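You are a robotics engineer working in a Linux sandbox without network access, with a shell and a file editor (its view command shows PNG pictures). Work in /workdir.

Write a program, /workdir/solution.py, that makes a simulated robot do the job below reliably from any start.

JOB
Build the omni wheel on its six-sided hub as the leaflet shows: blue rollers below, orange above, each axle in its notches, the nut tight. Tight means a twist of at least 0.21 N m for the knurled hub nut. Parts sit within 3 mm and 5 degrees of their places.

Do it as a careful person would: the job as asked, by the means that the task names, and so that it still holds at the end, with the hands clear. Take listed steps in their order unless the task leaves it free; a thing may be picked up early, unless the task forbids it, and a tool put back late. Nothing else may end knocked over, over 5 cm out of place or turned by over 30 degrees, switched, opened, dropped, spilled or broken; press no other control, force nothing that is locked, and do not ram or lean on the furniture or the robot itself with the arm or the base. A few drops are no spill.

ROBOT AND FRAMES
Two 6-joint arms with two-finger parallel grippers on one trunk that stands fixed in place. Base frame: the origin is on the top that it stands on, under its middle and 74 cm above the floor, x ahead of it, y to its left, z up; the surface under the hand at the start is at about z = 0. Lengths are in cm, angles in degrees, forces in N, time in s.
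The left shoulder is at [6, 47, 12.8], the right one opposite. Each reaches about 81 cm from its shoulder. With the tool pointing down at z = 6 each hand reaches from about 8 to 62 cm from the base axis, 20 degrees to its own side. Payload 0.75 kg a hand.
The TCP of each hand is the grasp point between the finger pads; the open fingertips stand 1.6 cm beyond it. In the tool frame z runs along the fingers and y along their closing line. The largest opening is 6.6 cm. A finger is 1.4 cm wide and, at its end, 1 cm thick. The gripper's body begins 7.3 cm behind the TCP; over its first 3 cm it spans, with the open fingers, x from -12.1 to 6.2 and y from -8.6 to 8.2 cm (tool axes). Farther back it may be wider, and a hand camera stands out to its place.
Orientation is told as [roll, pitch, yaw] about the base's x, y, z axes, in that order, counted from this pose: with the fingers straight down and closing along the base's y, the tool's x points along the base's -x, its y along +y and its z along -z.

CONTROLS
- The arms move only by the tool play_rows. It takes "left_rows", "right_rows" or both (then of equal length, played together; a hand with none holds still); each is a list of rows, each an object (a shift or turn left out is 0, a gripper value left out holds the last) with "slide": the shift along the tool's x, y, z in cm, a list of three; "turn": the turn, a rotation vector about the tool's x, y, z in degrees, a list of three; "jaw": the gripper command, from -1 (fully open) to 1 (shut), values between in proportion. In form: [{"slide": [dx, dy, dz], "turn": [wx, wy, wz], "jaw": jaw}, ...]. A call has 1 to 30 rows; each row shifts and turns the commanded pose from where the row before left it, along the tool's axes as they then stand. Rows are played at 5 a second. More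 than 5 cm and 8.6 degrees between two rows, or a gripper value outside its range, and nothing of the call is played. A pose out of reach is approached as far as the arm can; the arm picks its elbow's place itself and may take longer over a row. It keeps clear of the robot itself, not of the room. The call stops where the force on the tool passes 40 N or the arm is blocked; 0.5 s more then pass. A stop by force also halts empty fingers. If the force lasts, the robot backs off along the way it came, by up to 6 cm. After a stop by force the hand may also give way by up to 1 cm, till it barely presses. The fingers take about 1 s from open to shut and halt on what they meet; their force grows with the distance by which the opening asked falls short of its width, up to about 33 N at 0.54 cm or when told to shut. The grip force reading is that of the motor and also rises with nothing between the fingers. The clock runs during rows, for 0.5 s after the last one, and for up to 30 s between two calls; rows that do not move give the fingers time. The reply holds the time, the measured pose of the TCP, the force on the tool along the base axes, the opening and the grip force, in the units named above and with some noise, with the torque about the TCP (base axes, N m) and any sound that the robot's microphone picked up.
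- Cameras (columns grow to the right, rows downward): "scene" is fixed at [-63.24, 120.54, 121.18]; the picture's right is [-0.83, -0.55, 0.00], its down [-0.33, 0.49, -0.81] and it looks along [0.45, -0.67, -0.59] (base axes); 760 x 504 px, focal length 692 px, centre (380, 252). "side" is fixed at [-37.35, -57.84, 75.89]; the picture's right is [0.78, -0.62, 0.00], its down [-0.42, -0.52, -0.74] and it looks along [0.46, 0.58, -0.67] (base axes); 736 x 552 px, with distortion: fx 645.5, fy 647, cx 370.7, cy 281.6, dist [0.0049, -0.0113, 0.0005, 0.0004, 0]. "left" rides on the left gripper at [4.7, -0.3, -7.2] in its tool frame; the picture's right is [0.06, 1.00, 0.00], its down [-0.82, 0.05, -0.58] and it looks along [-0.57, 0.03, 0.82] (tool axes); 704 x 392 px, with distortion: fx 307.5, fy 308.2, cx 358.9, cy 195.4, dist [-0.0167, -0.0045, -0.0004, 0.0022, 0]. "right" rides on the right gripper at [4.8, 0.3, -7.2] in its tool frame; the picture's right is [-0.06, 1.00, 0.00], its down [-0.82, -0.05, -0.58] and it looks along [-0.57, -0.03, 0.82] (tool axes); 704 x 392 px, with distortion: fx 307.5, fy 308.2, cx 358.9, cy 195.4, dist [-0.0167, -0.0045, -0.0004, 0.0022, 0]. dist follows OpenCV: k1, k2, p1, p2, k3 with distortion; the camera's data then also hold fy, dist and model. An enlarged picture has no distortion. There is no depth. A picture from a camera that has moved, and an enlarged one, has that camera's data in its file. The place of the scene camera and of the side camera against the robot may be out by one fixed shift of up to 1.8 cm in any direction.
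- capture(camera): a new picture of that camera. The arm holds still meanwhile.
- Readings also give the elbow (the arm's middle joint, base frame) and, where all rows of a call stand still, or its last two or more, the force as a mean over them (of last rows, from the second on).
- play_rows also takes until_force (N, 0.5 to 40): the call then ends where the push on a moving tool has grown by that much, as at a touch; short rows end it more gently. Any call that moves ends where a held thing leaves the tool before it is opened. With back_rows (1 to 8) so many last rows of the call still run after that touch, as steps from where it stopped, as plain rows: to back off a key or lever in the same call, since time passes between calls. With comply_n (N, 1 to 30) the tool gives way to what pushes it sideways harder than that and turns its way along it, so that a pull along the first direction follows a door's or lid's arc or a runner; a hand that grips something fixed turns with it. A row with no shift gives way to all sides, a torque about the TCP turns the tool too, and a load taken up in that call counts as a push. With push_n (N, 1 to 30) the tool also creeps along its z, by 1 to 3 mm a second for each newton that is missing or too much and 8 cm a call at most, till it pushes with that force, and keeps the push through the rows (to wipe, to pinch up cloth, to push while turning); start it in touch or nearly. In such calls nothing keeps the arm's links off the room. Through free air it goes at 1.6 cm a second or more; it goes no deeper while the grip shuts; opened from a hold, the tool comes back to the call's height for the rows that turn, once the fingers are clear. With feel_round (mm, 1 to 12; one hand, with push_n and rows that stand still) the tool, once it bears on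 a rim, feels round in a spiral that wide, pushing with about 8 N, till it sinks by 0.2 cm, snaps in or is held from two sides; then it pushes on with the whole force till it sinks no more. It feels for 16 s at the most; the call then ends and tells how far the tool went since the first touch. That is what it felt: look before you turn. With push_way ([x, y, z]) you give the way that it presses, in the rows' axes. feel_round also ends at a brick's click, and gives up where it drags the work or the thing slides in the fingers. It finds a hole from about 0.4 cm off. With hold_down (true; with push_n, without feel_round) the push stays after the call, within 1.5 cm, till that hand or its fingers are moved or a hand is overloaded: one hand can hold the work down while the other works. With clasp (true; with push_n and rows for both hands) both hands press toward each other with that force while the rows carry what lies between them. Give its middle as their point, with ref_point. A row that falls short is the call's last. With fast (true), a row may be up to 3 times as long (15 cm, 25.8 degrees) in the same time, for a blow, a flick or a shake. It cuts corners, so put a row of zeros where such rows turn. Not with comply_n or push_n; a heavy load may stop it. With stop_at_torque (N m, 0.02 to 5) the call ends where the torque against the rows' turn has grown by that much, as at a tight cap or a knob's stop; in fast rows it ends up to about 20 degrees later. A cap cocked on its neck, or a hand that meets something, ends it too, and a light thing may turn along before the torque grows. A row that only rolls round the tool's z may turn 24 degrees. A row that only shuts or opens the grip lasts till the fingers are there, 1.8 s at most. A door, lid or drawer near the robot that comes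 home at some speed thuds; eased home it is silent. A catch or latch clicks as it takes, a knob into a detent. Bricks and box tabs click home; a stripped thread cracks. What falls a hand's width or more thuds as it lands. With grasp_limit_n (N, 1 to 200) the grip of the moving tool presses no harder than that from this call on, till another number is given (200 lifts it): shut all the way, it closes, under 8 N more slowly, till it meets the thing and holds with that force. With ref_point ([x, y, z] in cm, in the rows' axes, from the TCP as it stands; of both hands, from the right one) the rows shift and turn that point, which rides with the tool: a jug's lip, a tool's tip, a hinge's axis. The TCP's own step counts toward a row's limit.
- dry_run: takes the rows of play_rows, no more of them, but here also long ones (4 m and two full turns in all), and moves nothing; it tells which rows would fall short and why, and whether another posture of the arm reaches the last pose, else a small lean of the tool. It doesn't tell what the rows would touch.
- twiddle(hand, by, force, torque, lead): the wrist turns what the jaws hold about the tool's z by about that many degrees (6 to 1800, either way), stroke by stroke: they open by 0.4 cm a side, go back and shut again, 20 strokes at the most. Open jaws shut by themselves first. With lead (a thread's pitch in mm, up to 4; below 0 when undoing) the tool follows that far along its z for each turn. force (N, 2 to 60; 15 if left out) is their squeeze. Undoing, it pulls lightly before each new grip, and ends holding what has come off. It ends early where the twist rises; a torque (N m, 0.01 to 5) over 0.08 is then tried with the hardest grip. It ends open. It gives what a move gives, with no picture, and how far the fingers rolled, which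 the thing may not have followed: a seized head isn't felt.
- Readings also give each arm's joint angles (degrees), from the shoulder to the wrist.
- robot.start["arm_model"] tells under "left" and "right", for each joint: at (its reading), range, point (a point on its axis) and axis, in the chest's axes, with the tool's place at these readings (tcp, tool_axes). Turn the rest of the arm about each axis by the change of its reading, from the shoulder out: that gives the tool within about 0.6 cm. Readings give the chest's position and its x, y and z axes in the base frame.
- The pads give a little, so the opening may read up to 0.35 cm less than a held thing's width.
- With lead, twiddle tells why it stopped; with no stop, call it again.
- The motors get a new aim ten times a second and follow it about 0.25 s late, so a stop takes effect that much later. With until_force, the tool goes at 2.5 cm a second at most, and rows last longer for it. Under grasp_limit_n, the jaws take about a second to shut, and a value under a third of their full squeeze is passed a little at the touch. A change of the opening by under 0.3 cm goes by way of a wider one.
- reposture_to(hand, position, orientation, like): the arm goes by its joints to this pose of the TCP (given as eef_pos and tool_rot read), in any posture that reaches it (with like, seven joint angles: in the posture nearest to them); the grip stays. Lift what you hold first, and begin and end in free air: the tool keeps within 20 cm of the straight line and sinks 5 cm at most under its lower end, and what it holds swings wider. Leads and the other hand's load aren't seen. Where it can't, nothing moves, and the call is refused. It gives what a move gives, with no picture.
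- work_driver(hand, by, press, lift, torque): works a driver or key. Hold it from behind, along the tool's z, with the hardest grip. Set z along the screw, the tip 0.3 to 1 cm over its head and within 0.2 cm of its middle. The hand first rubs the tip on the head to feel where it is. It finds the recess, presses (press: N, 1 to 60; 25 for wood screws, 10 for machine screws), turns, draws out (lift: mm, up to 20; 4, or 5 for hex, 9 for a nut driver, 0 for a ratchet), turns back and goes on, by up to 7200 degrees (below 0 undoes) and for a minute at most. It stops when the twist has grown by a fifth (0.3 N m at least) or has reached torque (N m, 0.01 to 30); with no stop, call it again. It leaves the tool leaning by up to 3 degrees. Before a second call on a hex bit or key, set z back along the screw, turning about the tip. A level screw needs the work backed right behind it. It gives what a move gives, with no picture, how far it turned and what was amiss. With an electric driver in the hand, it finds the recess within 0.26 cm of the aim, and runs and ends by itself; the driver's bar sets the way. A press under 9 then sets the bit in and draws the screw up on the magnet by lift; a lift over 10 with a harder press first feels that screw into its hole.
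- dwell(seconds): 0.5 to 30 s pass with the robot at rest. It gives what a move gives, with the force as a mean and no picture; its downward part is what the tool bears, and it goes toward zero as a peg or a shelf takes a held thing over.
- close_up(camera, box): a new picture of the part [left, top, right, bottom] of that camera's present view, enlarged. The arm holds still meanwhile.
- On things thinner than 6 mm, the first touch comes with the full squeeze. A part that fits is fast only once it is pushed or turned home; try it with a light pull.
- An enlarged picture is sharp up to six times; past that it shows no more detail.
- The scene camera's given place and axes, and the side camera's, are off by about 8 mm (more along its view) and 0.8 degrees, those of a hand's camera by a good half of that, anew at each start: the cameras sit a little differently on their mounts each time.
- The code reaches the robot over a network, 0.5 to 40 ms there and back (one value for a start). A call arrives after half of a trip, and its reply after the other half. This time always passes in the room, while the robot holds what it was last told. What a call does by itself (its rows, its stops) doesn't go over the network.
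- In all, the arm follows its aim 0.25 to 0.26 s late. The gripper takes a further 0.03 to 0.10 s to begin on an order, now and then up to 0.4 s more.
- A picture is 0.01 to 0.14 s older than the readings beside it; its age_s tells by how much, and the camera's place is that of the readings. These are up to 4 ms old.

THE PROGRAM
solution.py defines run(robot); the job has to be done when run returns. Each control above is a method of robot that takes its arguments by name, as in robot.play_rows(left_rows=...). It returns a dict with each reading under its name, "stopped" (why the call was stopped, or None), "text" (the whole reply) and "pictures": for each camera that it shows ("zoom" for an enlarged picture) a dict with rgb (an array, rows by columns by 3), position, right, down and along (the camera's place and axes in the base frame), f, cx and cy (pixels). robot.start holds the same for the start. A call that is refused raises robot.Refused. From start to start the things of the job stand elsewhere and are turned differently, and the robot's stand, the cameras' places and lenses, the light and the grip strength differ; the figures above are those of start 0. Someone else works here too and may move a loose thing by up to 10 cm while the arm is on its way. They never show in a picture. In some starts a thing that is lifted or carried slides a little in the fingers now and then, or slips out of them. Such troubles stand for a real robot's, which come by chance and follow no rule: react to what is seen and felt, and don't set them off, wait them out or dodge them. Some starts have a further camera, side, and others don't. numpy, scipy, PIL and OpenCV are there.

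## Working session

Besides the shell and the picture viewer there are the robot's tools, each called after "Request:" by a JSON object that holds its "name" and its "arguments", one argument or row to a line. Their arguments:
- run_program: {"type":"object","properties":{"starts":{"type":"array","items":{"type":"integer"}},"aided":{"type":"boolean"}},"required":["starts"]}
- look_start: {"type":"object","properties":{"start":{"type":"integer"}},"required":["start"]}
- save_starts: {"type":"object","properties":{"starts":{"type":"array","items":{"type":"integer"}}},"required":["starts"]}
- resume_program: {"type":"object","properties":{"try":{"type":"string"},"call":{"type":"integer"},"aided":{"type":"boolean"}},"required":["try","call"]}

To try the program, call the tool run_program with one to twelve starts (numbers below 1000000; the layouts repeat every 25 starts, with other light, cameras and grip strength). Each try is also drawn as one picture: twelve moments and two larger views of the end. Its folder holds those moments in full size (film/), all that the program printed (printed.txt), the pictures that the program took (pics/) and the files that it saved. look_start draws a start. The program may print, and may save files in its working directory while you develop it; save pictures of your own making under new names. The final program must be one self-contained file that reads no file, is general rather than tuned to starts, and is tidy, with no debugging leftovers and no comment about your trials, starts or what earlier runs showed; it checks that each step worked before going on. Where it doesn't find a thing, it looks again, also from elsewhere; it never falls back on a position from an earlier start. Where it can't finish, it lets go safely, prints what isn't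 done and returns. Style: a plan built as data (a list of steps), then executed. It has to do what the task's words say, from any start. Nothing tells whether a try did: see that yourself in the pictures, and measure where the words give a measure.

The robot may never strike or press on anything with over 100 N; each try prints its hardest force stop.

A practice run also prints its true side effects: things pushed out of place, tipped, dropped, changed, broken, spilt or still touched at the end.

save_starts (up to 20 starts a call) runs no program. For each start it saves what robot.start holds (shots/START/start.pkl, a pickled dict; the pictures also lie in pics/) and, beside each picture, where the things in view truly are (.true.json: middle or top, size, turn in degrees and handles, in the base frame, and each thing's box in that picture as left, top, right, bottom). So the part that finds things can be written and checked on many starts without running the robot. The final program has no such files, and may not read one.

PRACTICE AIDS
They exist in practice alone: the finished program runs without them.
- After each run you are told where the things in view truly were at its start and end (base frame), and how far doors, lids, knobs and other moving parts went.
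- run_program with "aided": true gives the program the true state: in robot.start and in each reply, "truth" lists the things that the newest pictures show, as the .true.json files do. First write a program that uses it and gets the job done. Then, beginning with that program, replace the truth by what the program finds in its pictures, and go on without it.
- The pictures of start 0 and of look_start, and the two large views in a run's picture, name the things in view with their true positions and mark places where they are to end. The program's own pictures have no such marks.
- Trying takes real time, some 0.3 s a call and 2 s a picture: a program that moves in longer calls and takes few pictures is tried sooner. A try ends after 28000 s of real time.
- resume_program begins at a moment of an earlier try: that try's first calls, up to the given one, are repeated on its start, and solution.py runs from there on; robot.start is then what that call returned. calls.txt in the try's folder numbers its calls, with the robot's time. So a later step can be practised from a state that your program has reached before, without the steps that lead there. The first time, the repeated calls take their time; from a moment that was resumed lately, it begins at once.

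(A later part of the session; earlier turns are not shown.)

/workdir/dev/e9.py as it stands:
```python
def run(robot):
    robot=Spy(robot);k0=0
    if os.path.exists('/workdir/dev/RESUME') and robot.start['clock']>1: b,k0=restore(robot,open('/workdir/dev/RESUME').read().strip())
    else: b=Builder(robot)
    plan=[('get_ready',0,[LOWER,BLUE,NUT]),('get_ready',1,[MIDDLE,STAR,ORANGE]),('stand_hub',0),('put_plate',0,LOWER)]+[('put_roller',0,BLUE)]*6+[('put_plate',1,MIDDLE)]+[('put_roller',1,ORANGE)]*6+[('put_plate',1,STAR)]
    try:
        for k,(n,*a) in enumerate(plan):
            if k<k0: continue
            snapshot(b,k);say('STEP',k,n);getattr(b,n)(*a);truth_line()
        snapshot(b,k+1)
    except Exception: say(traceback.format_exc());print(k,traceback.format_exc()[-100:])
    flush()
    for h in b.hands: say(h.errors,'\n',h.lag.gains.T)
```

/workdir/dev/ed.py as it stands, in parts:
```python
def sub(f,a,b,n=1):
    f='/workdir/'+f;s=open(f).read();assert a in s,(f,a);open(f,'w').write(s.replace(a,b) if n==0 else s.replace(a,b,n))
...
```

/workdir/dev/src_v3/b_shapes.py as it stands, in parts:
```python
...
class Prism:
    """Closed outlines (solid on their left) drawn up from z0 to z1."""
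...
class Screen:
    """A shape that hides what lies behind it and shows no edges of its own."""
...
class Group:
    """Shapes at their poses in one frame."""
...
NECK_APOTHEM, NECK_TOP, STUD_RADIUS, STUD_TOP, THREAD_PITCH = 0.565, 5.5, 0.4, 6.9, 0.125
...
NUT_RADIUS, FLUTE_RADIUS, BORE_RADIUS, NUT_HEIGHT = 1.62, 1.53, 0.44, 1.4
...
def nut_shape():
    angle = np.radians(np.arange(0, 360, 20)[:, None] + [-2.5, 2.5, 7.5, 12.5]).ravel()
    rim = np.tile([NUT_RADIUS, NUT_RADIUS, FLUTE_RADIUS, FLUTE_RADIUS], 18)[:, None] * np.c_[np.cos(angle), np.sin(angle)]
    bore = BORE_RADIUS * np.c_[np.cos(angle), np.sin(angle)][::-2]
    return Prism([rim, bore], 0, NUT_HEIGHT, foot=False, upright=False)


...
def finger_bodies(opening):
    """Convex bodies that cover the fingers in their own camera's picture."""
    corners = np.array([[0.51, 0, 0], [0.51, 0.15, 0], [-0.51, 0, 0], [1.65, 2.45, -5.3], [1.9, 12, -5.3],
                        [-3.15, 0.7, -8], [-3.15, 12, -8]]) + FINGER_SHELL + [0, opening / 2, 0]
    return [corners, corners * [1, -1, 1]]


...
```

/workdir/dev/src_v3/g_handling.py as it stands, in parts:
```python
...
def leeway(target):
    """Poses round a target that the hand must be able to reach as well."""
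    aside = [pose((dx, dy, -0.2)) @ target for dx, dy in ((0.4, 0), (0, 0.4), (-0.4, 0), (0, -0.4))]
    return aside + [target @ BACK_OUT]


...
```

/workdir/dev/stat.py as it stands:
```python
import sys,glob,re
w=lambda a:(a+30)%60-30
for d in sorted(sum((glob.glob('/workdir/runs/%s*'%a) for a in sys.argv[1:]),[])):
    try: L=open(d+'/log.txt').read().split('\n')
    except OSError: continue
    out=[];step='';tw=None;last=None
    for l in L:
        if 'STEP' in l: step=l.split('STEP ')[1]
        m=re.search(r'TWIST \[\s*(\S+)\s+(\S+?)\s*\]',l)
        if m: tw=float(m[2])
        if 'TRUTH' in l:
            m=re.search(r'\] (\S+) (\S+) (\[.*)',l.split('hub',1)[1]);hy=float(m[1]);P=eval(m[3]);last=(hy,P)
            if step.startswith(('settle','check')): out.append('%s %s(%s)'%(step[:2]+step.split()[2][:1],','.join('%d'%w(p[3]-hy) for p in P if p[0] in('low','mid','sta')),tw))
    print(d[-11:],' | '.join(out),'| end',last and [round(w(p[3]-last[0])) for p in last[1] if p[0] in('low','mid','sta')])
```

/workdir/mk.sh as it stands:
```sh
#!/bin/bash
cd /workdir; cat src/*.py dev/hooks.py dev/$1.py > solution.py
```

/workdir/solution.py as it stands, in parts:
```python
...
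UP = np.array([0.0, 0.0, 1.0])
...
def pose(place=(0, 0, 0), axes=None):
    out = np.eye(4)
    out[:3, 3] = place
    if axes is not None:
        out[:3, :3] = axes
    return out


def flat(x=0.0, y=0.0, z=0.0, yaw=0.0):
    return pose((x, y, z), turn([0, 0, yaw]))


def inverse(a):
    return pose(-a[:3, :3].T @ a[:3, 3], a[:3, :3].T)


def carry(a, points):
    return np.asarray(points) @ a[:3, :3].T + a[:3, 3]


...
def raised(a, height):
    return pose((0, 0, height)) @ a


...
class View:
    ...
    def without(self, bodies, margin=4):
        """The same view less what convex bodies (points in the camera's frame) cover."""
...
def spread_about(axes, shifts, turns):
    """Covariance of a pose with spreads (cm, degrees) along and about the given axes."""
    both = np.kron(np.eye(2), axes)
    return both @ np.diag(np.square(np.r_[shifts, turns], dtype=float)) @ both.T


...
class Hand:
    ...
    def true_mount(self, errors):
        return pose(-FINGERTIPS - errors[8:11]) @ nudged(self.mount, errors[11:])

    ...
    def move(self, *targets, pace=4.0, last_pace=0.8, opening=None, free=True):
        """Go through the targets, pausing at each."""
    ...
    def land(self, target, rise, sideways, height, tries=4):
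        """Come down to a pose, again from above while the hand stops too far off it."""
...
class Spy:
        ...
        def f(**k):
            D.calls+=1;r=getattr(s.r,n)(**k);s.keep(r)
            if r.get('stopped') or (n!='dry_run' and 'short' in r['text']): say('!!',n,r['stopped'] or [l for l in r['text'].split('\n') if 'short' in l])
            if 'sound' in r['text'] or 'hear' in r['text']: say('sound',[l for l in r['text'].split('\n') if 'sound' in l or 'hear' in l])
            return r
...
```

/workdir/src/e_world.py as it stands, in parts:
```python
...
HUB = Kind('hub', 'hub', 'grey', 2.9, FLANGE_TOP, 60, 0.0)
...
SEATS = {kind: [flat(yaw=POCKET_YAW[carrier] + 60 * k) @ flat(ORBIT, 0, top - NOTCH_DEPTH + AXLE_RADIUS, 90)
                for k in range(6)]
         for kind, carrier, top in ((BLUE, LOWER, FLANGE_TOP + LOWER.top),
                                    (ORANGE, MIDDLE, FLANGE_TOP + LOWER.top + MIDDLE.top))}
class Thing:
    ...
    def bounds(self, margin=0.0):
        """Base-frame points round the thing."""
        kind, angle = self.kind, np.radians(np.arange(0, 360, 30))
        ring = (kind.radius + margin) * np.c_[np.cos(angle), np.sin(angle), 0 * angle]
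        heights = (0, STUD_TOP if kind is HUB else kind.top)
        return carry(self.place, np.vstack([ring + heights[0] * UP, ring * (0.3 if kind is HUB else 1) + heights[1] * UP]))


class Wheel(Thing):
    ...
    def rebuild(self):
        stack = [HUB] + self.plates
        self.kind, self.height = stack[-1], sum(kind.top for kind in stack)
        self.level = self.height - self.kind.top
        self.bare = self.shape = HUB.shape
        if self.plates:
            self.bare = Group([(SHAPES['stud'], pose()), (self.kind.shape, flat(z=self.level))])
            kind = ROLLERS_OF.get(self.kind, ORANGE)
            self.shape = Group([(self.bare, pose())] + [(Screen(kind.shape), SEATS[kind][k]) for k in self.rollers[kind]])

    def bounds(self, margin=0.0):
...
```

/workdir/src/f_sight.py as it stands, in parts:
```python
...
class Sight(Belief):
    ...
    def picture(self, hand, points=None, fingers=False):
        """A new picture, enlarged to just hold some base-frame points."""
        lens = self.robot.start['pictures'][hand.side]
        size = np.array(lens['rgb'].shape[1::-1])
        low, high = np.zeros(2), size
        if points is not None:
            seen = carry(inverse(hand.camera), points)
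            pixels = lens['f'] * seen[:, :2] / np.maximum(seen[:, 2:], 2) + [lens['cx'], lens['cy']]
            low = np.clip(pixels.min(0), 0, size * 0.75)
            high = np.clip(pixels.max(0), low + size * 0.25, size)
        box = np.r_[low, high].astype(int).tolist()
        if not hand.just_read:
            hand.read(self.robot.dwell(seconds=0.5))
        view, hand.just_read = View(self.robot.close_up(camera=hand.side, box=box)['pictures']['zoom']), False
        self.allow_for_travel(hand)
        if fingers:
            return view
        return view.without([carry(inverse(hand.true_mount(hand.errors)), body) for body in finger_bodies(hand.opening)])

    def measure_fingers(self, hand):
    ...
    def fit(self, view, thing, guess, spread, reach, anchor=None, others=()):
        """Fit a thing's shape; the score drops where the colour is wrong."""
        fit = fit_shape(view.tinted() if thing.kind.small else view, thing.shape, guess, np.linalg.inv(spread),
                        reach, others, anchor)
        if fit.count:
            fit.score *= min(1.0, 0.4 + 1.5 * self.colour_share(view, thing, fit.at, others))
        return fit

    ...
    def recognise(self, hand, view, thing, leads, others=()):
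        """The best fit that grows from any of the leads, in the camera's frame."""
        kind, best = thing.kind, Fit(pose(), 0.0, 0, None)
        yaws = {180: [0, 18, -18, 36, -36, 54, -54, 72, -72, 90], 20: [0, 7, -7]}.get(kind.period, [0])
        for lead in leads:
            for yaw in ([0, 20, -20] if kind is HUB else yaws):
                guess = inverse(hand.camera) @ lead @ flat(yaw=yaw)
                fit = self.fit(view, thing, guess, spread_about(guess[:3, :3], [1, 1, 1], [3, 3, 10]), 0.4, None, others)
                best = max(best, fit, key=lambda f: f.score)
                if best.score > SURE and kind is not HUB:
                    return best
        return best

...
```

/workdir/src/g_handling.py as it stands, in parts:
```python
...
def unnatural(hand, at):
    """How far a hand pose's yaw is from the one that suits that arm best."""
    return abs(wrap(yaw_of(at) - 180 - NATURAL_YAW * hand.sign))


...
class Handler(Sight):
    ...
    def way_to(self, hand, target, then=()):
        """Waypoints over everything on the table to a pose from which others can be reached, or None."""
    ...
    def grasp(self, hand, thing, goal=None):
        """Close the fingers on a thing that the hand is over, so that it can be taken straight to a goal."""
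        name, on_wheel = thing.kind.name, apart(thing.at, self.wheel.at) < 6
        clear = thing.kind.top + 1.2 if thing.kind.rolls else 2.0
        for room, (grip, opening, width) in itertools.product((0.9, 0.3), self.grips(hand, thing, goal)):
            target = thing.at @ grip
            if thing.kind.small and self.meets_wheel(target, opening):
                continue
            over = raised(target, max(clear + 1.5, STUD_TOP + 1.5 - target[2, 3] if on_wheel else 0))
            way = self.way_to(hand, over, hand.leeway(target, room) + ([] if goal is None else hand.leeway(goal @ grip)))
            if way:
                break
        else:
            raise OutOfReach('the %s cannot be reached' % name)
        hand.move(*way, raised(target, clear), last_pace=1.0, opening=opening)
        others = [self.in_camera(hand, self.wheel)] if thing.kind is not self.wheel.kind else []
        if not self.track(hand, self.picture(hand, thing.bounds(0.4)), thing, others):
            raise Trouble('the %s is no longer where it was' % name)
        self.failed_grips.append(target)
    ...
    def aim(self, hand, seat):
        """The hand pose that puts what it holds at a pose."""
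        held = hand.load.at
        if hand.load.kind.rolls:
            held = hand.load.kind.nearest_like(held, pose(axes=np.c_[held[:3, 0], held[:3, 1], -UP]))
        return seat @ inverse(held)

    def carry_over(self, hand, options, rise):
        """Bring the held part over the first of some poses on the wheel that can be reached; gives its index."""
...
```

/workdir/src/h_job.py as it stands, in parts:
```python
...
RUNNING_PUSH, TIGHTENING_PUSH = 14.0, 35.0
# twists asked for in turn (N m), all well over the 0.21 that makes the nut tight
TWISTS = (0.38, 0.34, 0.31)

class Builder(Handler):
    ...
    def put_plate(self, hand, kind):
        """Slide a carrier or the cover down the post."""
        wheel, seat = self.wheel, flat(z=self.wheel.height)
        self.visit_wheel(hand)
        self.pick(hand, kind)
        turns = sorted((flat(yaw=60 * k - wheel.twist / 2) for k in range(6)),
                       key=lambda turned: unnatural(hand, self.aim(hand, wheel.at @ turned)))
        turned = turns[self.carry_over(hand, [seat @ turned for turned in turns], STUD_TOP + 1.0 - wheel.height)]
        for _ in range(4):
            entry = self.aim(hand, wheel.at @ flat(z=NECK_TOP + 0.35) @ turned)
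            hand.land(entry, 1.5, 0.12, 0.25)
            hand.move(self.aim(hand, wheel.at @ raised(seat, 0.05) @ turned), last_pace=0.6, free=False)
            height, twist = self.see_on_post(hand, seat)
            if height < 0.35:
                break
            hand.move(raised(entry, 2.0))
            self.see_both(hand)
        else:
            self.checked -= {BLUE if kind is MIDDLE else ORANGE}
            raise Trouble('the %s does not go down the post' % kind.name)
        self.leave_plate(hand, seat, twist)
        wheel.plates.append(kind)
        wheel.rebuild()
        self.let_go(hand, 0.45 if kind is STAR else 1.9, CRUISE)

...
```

```bash
cd /workdir; awk '/STEP put on the star/{p=1} /STEP start the nut/{p=0} p' runs/041_start4/log.txt | cut -c1-210 | grep -v "   fit "
```

```text
[120 c796 t590] STEP put on the star cover right cpu 100
[120 c799 t592]  move r [17.7 -2.8 12. ] yaw 90 miss [-0.1  -0.04 -0.05]
[121 c800 t592]    recognise wheel  [0.84] 0.4s
[121 c800 t592] inspect middle carrier True [17.71  0.13 -0.01] 31.2
[121 c803 t596]  move r [ 17.1 -28.6   6.4] yaw 90 miss [-0.05 -0.03 -0.04]
[122 c804 t596]    recognise star cover  [0.92] 0.2s
[122 c804 t596] inspect star cover True [ 19.54 -26.9    0.43] 42.8
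[122 c807 t600]  move r [ 19.5 -26.9   2.7] yaw 103 miss [-0.11 -0.04 -0.14]
[123 c808 t600]    track star cover True [0.9] 0.2s
[123 c809 t601]  move r [ 19.5 -26.9   0.7] yaw 103 miss [ 0.1  -0.09 -0.05]
[123 c810 t607] grasp star cover w 3.55 in hand [-0.11  0.    0.25]
[123 c811 t608]  move r [ 19.6 -27.1   3.1] yaw 102 miss [ 0.02 -0.16  0.03]
[123 c814 t612]  move r [17.7  0.   8.1] yaw 92 miss [-0.02  0.02  0.02]
[124 c815 t612]    track star cover True [0.9] 0.2s
[124 c815 t612]    recognise wheel  [0.78] 0.2s
[124 c815 t612]    track wheel True [0.78] 0.6s
[124 c815 t612] see_both in hand [-0.03 -0.01  0.18] w 3.53 wheel [17.72  0.12  0.  ] 31.0
[124 c816 t614]  move r [17.7  0.1  6. ] yaw 92 miss [ 0.07 -0.01  0.05]
[124 c817 t616]  move r [17.7  0.1  5. ] yaw 92 miss [0.08 0.09 0.41]
[125 c818 t616]    track star cover True [0.89] 0.1s
[125 c818 t616] TWIST [0.59 5.02] [0.39 0.59 0.7 ] 113
[125 c818 t616] OFFSET [ 0.12  0.04  0.46  0.09 -0.19  1.31]
[125 c819 t618]  move r [17.7  0.1  8. ] yaw 92 miss [ 0.03 -0.04 -0.05]
[126 c820 t618]    track star cover True [0.91] 0.2s
[126 c820 t618]    track wheel True [0.74] 0.3s
[126 c820 t618] see_both in hand [-0.03 -0.01  0.18] w 3.53 wheel [17.73  0.1   0.  ] 32.6
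[126 c821 t620]  move r [17.7  0.1  6. ] yaw 94 miss [0.07 0.05 0.08]
[126 c822 t621]  move r [17.7  0.1  5. ] yaw 94 miss [0.02 0.06 0.39]
[127 c823 t621]    track star cover True [0.88] 0.1s
[127 c823 t621] TWIST [0.51 7.86] [0.5  0.72 0.71] 112
[127 c823 t621] OFFSET [ 0.05  0.05  0.44  0.15 -0.32  1.22]
[127 c824 t623]  move r [17.7  0.1  8. ] yaw 94 miss [-0.08  0.02 -0.06]
[128 c825 t623]    track star cover True [0.91] 0.2s
[128 c825 t623]    track wheel True [0.76] 0.3s
[128 c825 t623] see_both in hand [-0.03 -0.01  0.18] w 3.53 wheel [17.73  0.08  0.  ] 34.2
[128 c826 t626]  move r [17.7  0.   6. ] yaw 96 miss [-0.16  0.07  0.05]
[128 c827 t627]  move r [17.7  0.   7.5] yaw 96 miss [ 0.05  0.   -0.  ]
[128 c828 t629]  move r [17.7  0.   6. ] yaw 96 miss [-0.04  0.03  0.01]
[128 c829 t630]  move r [17.7  0.   5. ] yaw 96 miss [0.07 0.03 0.42]
[129 c830 t630]    track star cover True [0.87] 0.1s
[129 c830 t630] TWIST [0.55 3.81] [0.52 0.68 0.72] 115
[129 c830 t630] OFFSET [ 0.08 -0.01  0.47 -0.1  -0.13  1.1 ]
[129 c831 t632]  move r [17.7  0.   8. ] yaw 96 miss [-0.02 -0.   -0.01]
[130 c832 t632]    track star cover True [0.91] 0.2s
[130 c832 t632]    track wheel True [0.77] 0.3s
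[130 c832 t632] see_both in hand [-0.03 -0.01  0.18] w 3.53 wheel [17.76  0.06  0.01] 35.1
[130 c833 t634]  move r [17.8  0.   6. ] yaw 97 miss [ 0.02 -0.03 -0.01]
[130 c834 t636]  move r [17.8  0.   5.1] yaw 97 miss [0.03 0.04 0.36]
[131 c835 t636]    track star cover True [0.88] 0.1s
[131 c835 t636] TWIST [0.51 5.68] [0.57 0.66 0.67] 121
[131 c835 t636] OFFSET [ 0.05  0.02  0.42 -0.09 -0.4   1.29]
[131 c836 t638]  move r [17.8  0.   8. ] yaw 97 miss [-0.07 -0.01  0.01]
[132 c837 t638]    track star cover True [0.92] 0.2s
[132 c837 t638]    track wheel True [0.77] 0.3s
[132 c837 t638] see_both in hand [-0.03 -0.01  0.17] w 3.5 wheel [17.73  0.06  0.01] 36.1
[132 c837 t638] Trouble put on the star cover Trouble('the star cover does not go down the post') | put_plate:1571
[132 c837 t638] TRUTH hub [18.4  0.2  3.5] -86.0 0 [('low', 'r0.0', 1.6, -85.0, 0), ('mid', 'r0.0', 3.6, -84.0, 0), ('sta', 'r0.0', 8.3, -84.0, 0), ('blu', 'r3.9', 2.0, -55.0, 93), ('blu', 'r4.0', 2.0, -175.0, 
[132 c837 t638] STEP empty the hands  cpu 108
[132 c838 t640]  move r [17.7  0.  10.5] yaw 97 miss [ 0.03 -0.06  0.03]
[132 c841 t643]  move r [ 19.6 -27.    2.7] yaw 102 miss [-0.17  0.   -0.04]
[132 c842 t645]  move r [ 19.6 -27.    0.8] yaw 102 miss [ 0.1  -0.05 -0.07]
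[132 c844 t648]  move r [ 19.6 -27.1  10.5] yaw 102 miss [ 0.1  -0.1  -0.02]
[132 c845 t649] TRUTH hub [18.4  0.2  3.5] -86.0 0 [('low', 'r0.0', 1.6, -85.0, 0), ('mid', 'r0.0', 3.6, -84.0, 0), ('blu', 'r3.9', 2.0, -55.0, 93), ('blu', 'r4.0', 2.0, -175.0, 67), ('blu', 'r4.0', 2.0, -115.0
[132 c845 t649] STEP check the orange rollers right cpu 108
[132 c848 t652]  move r [17.7 -2.9 12.1] yaw 90 miss [ 0.04 -0.01 -0.04]
[133 c849 t652]    recognise wheel  [0.87] 0.3s
[133 c849 t652]    track wheel True [0.87] 0.8s
[133 c849 t652] HOME True 0.72 200 x -0.03 y [0.05 0.04] z [-0.02 -0.05]
[133 c849 t652] HOME True 0.75 192 x 0.07 y [0.05 0.06] z [-0.07 -0.04]
[133 c849 t652] HOME True 0.76 203 x 0.12 y [-0.04  0.07] z [ 0.14 -0.2 ]
[133 c849 t652] HOME True 0.76 227 x 0.00 y [-0.03 -0.01] z [-0.04 -0.04]
[133 c849 t652] HOME True 0.72 202 x -0.04 y [0.04 0.03] z [-0.22  0.18]
[133 c849 t652] HOME True 0.75 196 x -0.10 y [0.01 0.09] z [-0.22  0.14]
[133 c849 t652] TWIST [0.1  1.57] [0.76 0.78 0.76] 126
[133 c849 t652] TRUTH hub [18.4  0.2  3.5] -86.0 0 [('low', 'r0.0', 1.6, -85.0, 0), ('mid', 'r0.0', 3.6, -84.0, 0), ('blu', 'r3.9', 2.0, -55.0, 93), ('blu', 'r4.0', 2.0, -175.0, 67), ('blu', 'r4.0', 2.0, -115.0
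[133 c849 t652] STEP put on the star cover right cpu 110
[133 c852 t655]  move r [17.7 -2.9 12.1] yaw 90 miss [ 0.06  0.1  -0.02]
[134 c853 t655]    recognise wheel  [0.86] 0.3s
[134 c853 t655] inspect middle carrier True [17.75  0.09 -0.01] 36.2
[134 c856 t658]  move r [ 19.7 -30.    6.5] yaw 90 miss [-0.06  0.12 -0.  ]
[135 c857 t658]    recognise star cover  [0.93] 0.2s
[135 c857 t658] inspect star cover True [ 19.68 -27.2    0.42] 40.4
[135 c860 t662]  move r [ 19.7 -27.2   2.7] yaw 100 miss [-0.09  0.05 -0.03]
[136 c861 t662]    track star cover True [0.91] 0.2s
[136 c862 t664]  move r [ 19.7 -27.2   0.7] yaw 100 miss [-0.01  0.01 -0.03]
[136 c863 t669] grasp star cover w 3.56 in hand [0.01 0.   0.27]
[136 c864 t671]  move r [ 19.7 -27.2   3.1] yaw 100 miss [ 0.03 -0.06 -0.12]
[136 c867 t674]  move r [17.8  0.1  8.2] yaw 95 miss [-0.09  0.02  0.06]
[137 c868 t674]    track star cover True [0.91] 0.2s
[137 c868 t674]    recognise wheel  [0.76] 0.2s
[137 c868 t674]    track wheel True [0.76] 0.6s
[137 c868 t674] see_both in hand [-0.02 -0.01  0.2 ] w 3.51 wheel [17.75  0.08 -0.  ] 36.3
[137 c869 t677]  move r [17.8  0.   6. ] yaw 96 miss [-0.03  0.03  0.07]
[137 c870 t678]  move r [17.8  0.   5.1] yaw 96 miss [ 0.02 -0.    0.06]
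[138 c871 t678]    track star cover True [0.86] 0.1s
[138 c871 t678] TWIST [0.23 5.32] [0.7  0.69 0.7 ] 121
[138 c871 t678] OFFSET [ 0.01 -0.    0.11 -0.05 -0.13 -0.47]
[139 c873 t679]    track star cover True [0.87] 0.1s
[139 c873 t679] TWIST [0.07 5.28] [0.75 0.74 0.73] 123
[139 c873 t679] OFFSET [-0.02  0.01  0.07 -0.05 -0.05 -1.06]
[139 c873 t679] OFFSET [-0.02  0.01  0.07 -0.05 -0.05 -1.06]
[139 c875 t682]  move r [17.8 -0.1 10.5] yaw 95 miss [0.08 0.   0.14]
[139 c876 t683] TRUTH hub [18.4  0.1  3.5] -86.0 0 [('low', 'r0.1', 1.6, -85.0, 0), ('mid', 'r0.0', 3.6, -85.0, 0), ('sta', 'r0.1', 5.3, -86.0, 0), ('blu', 'r4.0', 2.0, -55.0, 92), ('blu', 'r4.0', 2.0, -175.0, 
[139 c876 t683] STEP settle the star cover right cpu 114
[139 c879 t685]  move r [17.8 -2.9 12.1] yaw 90 miss [-0.01  0.06  0.06]
[140 c880 t685]    recognise wheel  [0.91] 0.2s
[140 c880 t685]    track wheel True [0.91] 0.5s
[140 c880 t685] TWIST [ 0.05 -5.6 ] [0.63 0.63 0.62] 123
[140 c880 t685] TRUTH hub [18.4  0.1  3.5] -86.0 0 [('low', 'r0.1', 1.6, -85.0, 0), ('mid', 'r0.0', 3.6, -85.0, 0), ('sta', 'r0.1', 5.3, -86.0, 0), ('blu', 'r4.0', 2.0, -55.0, 92), ('blu', 'r4.0', 2.0, -175.0, 
```

```bash
cd /workdir; python dev/stat.py 041 032; grep -n TWIST runs/041_start4/log.txt | cut -c1-120 | sed -n '8,22p'
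```

```text
/032_start0 sel 0(0.35) | chb -1(-0.01) | sem -1,-1(-0.53) | end [0, 0]
032_start12 sel 0(0.33) | chb 0(0.03) | sem 0,0(-0.03) | cho -1,-1(-1.58) | ses -1,-1,-1(0.0) | end [-1, -1, -1]
032_start13 sel 0(-0.36) | chb 0(0.81) | sem 0,0(1.25) | cho 0,0(0.51) | ses 0,0,-1(0.0) | end [0, 0, -1]
032_start14 sel 0(0.23) | chb -2(-1.57) | sem 1,1(0.42) | cho 0,0(-0.33) | ses 0,0,0(0.0) | end [-1, 0, 0]
032_start18 sel 0(0.21) | chb 3(2.74) | sem 1,0(-0.53) | cho -1,-3(-2.78) | ses 0,-1,-1(0.0) | end [0, -1, -1]
/032_start2 sel 0(-0.22) | chb 5(4.48) | sem 2,0(-0.13) | cho 2,0(-0.55) | ses 2,1,1(0.0) | end [2, 1, 0]
032_start24 sel 0(-0.29) | end [0]
/032_start4 sel 1(-0.64) | chb 4(4.1) | sem -1,0(0.48) | cho -1,0(-0.42) | ses 0,1,1(0.0) | end [0, 0, 0]
/032_start5 sel 0(-0.17) | chb 0(0.46) | sem 0,0(-0.06) | cho 0,0(-0.0) | ses 0,0,0(0.0) | end [0, 0, 0]
/032_start7 sel 0(1.1) | chb -6(-5.2) | sem -1,0(0.67) | cho 0,1(1.3) | ses -1,0,0(0.0) | end [-1, 0, 0]
/041_start0 sel 0(0.48) | chb -1(-0.6) | sem -1,-1(-1.37) | cho -1,0(-0.38) | ses -1,0,0(-2.46) | end [-1, 0, 0]
041_start13 sel 0(-0.08) | chb 3(3.25) | sem 0,0(1.08) | cho 1,1(0.53) | ses 1,1,0(7.26) | end [0, 0, 0]
041_start16 sel 0(-0.04) | chb 1(0.48) | sem 1,0(0.34) | cho 1,0(0.18) | ses 1,0,0(2.33) | end [1, 0, 0]
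041_start18 sel 0(-0.18) | chb 0(-0.79) | sem 0,0(-0.52) | cho 0,-1(-1.41) | ses 0,0,0(-2.34) | end [-1, -1, 0]
041_start24 sel 0(-0.54) | chb -1(-0.83) | sem 0,0(0.26) | cho 1,1(0.02) | ses 0,1,1(-1.53) | end [1, 1, 1]
/041_start4 sel 1(-0.03) | chb -1(-1.22) | sem -1,-1(-0.15) | cho -2,-2(-2.59) | cho 1,2(1.57) | ses 1,1,0(-5.6) | end [1, 1, 0]
/041_start5 sel -1(-0.36) | chb -1(-0.29) | sem -1,0(-0.9) | cho -1,0(-0.41) | ses -1,-1,-1(-1.31) | end [-1, 0, -1]
/041_start6 sel 0(-0.53) | chb -1(0.17) | sem -1,0(-0.36) | cho -1,-1(-1.3) | ses -1,-1,-1(4.25) | end [0, 0, 0]
431:[73 c574 t363] TWIST [ 0.06 -1.33] [0.86 0.86 0.54] 170
444:[74 c578 t368] TWIST [ 0.03 -1.22] [0.82 0.83 0.82] 166
473:[79 c603 t398] TWIST [ 0.07 -0.75] [0.75 0.74 0.64] 124
482:[80 c610 t404] TWIST [ 0.09 -0.15] [0.8  0.79 0.81] 126
523:[86 c637 t430] TWIST [ 0.09 -1.73] [0.81 0.8  0.81] 131
564:[92 c664 t457] TWIST [ 0.08 -2.49] [0.8 0.8 0.8] 129
570:[93 c668 t459] TWIST [ 0.09 -2.38] [0.84 0.84 0.84] 125
617:[99 c701 t494] TWIST [ 0.06 -2.1 ] [0.79 0.79 0.78] 129
658:[105 c728 t522] TWIST [ 0.08 -2.77] [0.84 0.85 0.82] 129
705:[113 c765 t558] TWIST [ 0.11 -2.63] [0.82 0.82 0.82] 128
746:[119 c792 t586] TWIST [ 0.11 -2.09] [0.84 0.83 0.83] 133
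759:[120 c796 t590] TWIST [ 0.1  -2.59] [0.8  0.8  0.81] 126
787:[125 c818 t616] TWIST [0.59 5.02] [0.39 0.59 0.7 ] 113
799:[127 c823 t621] TWIST [0.51 7.86] [0.5  0.72 0.71] 112
813:[129 c830 t630] TWIST [0.55 3.81] [0.52 0.68 0.72] 115
```

```bash
cd /workdir; cp -r src dev/src_v4; cat dev/ed.py; cat > /tmp/p.py <<'EOF'
import sys; sys.path.insert(0,'/workdir/dev')
from ed import *
H='/workdir/src/h_job.py'
sub(H,'''        turns = sorted((flat(yaw=60 * k - wheel.twist / 2) for k in range(6)),
                       key=lambda turned: unnatural(hand, self.aim(hand, wheel.at @ turned)))
        turned = turns[self.carry_over(hand, [seat @ turned for turned in turns], STUD_TOP + 1.0 - wheel.height)]
        for _ in range(4):
            entry = self.aim(hand, wheel.at @ flat(z=NECK_TOP + 0.35) @ turned)
            hand.land(entry, 1.5, 0.12, 0.25)
            hand.move(self.aim(hand, wheel.at @ raised(seat, 0.05) @ turned), last_pace=0.6, free=False)
''','''        yaws = sorted(range(0, 360, 60), key=lambda yaw: unnatural(hand, self.aim(hand, wheel.at @ flat(yaw=yaw))))
        yaw = yaws[self.carry_over(hand, [seat @ flat(yaw=yaw) for yaw in yaws], STUD_TOP + 1.0 - wheel.height)]
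        for wiggle in (0, 1.2, -1.2, 0):
            entry = self.aim(hand, wheel.at @ flat(z=NECK_TOP + 0.35, yaw=yaw + wiggle - wheel.twist / 3))
            hand.land(entry, 1.5, 0.12, 0.25)
            hand.move(self.aim(hand, wheel.at @ seat @ flat(z=0.05, yaw=yaw + wiggle)), last_pace=0.6, free=False)
''')
sub(H,'''"""Slide a carrier or the cover down the post."""''','''"""Slide a carrier or the cover down the post, with its pockets over the rollers."""''')
sub(H,'''# twists asked for in turn (N m), all well over the 0.21 that makes the nut tight
TWISTS = (0.38, 0.34, 0.31)''','''# twists asked for in turn (N m) while the hub slides on the table first; 0.21 makes the nut tight
TWISTS = (0.36, 0.31, 0.26)''')
B='/workdir/src/b_shapes.py'
sub(B,'''    rim = np.tile([NUT_RADIUS, NUT_RADIUS, FLUTE_RADIUS, FLUTE_RADIUS], 18)[:, None] * np.c_[np.cos(angle), np.sin(angle)]
    bore = BORE_RADIUS * np.c_[np.cos(angle), np.sin(angle)][::-2]
    return Prism([rim, bore], 0, NUT_HEIGHT, foot=False, upright=False)
''','''    circle = np.c_[np.cos(angle), np.sin(angle)]
    rim = np.tile([NUT_RADIUS, NUT_RADIUS, FLUTE_RADIUS, FLUTE_RADIUS], 18)[:, None] * circle
    return Prism([rim, BORE_RADIUS * circle[::-2]], 0, NUT_HEIGHT, foot=False, upright=False)
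''')
E='/workdir/src/e_world.py'
sub(E,'''        heights = (0, STUD_TOP if kind is HUB else kind.top)
        return carry(self.place, np.vstack([ring + heights[0] * UP, ring * (0.3 if kind is HUB else 1) + heights[1] * UP]))
''','''        upper = 0.3 * ring + STUD_TOP * UP if kind is HUB else ring + kind.top * UP
        return carry(self.place, np.vstack([ring, upper]))
''')
sub(E,'''            self.shape = Group([(self.bare, pose())] + [(Screen(kind.shape), SEATS[kind][k]) for k in self.rollers[kind]])
''','''            rollers = [(Screen(kind.shape), SEATS[kind][k]) for k in self.rollers[kind]]
            self.shape = Group([(self.bare, pose()), *rollers])
''')
F='/workdir/src/f_sight.py'
sub(F,'''        if fingers:
            return view
        return view.without([carry(inverse(hand.true_mount(hand.errors)), body) for body in finger_bodies(hand.opening)])
''','''        bodies = [carry(inverse(hand.true_mount(hand.errors)), body) for body in finger_bodies(hand.opening)]
        return view if fingers else view.without(bodies)
''')
sub(F,'''                fit = self.fit(view, thing, guess, spread_about(guess[:3, :3], [1, 1, 1], [3, 3, 10]), 0.4, None, others)
                best = max(best, fit, key=lambda f: f.score)
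''','''                spread = spread_about(guess[:3, :3], [1, 1, 1], [3, 3, 10])
                best = max(best, self.fit(view, thing, guess, spread, 0.4, None, others), key=lambda f: f.score)
''')
G='/workdir/src/g_handling.py'
sub(G,'''            way = self.way_to(hand, over, hand.leeway(target, room) + ([] if goal is None else hand.leeway(goal @ grip)))
''','''            onward = [] if goal is None else hand.leeway(goal @ grip)
            way = self.way_to(hand, over, hand.leeway(target, room) + onward)
''')
EOF
python /tmp/p.py; cat src/*.py > solution.py; python dev/lint.py | grep -v "unused local"; python -c "import solution"
```

```text
def sub(f,a,b,n=1):
    f='/workdir/'+f;s=open(f).read();assert a in s,(f,a);open(f,'w').write(s.replace(a,b) if n==0 else s.replace(a,b,n))
def between(f,a,b,new):
    f='/workdir/'+f;s=open(f).read();i=s.index(a);j=s.index(b,i) if b else len(s);open(f,'w').write(s[:i]+new+s[j:])
long 253 122
long 836 123
long 856 122
long 960 121
long 1052 121
long 1344 121
1846 lines
Traceback (most recent call last):
  File "/tmp/p.py", line 4, in <module>
    sub(H,'''        turns = sorted((flat(yaw=60 * k - wheel.twist / 2) for k in range(6)),
    ~~~^^^^^^^^^^^^^^^^^^^^^^^^^^^^^^^^^^^^^^^^^^^^^^^^^^^^^^^^^^^^^^^^^^^^^^^^^^^^^^^^^^^^
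                           key=lambda turned: unnatural(hand, self.aim(hand, wheel.at @ turned)))
                           ^^^^^^^^^^^^^^^^^^^^^^^^^^^^^^^^^^^^^^^^^^^^^^^^^^^^^^^^^^^^^^^^^^^^^^
    ...<10 lines>...
                hand.move(self.aim(hand, wheel.at @ seat @ flat(z=0.05, yaw=yaw + wiggle)), last_pace=0.6, free=False)
                ^^^^^^^^^^^^^^^^^^^^^^^^^^^^^^^^^^^^^^^^^^^^^^^^^^^^^^^^^^^^^^^^^^^^^^^^^^^^^^^^^^^^^^^^^^^^^^^^^^^^^^
    ''')
    ^^^^
  File "/workdir/dev/ed.py", line 2, in sub
    f='/workdir/'+f;s=open(f).read();assert a in s,(f,a);open(f,'w').write(s.replace(a,b) if n==0 else s.replace(a,b,n))
                      ~~~~^^^
FileNotFoundError: [Errno 2] No such file or directory: '/workdir//workdir/src/h_job.py'
```

```bash
cd /workdir; ./mk.sh full; nproc; free -g | head -2; df -h /workdir | tail -1
```

```text
2
               total        used        free      shared  buff/cache   available
Mem:               3           0           3           0           0           3
/dev/vda        252G  4.8G   77G   6% /
```

```bash
cd /workdir; sed -i "s#'/workdir/src/#'src/#" /tmp/p.py; python /tmp/p.py; cat src/*.py > solution.py; python dev/lint.py | grep -v "unused local"; python -c "import solution"; ./mk.sh full
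```

```text
1846 lines
```

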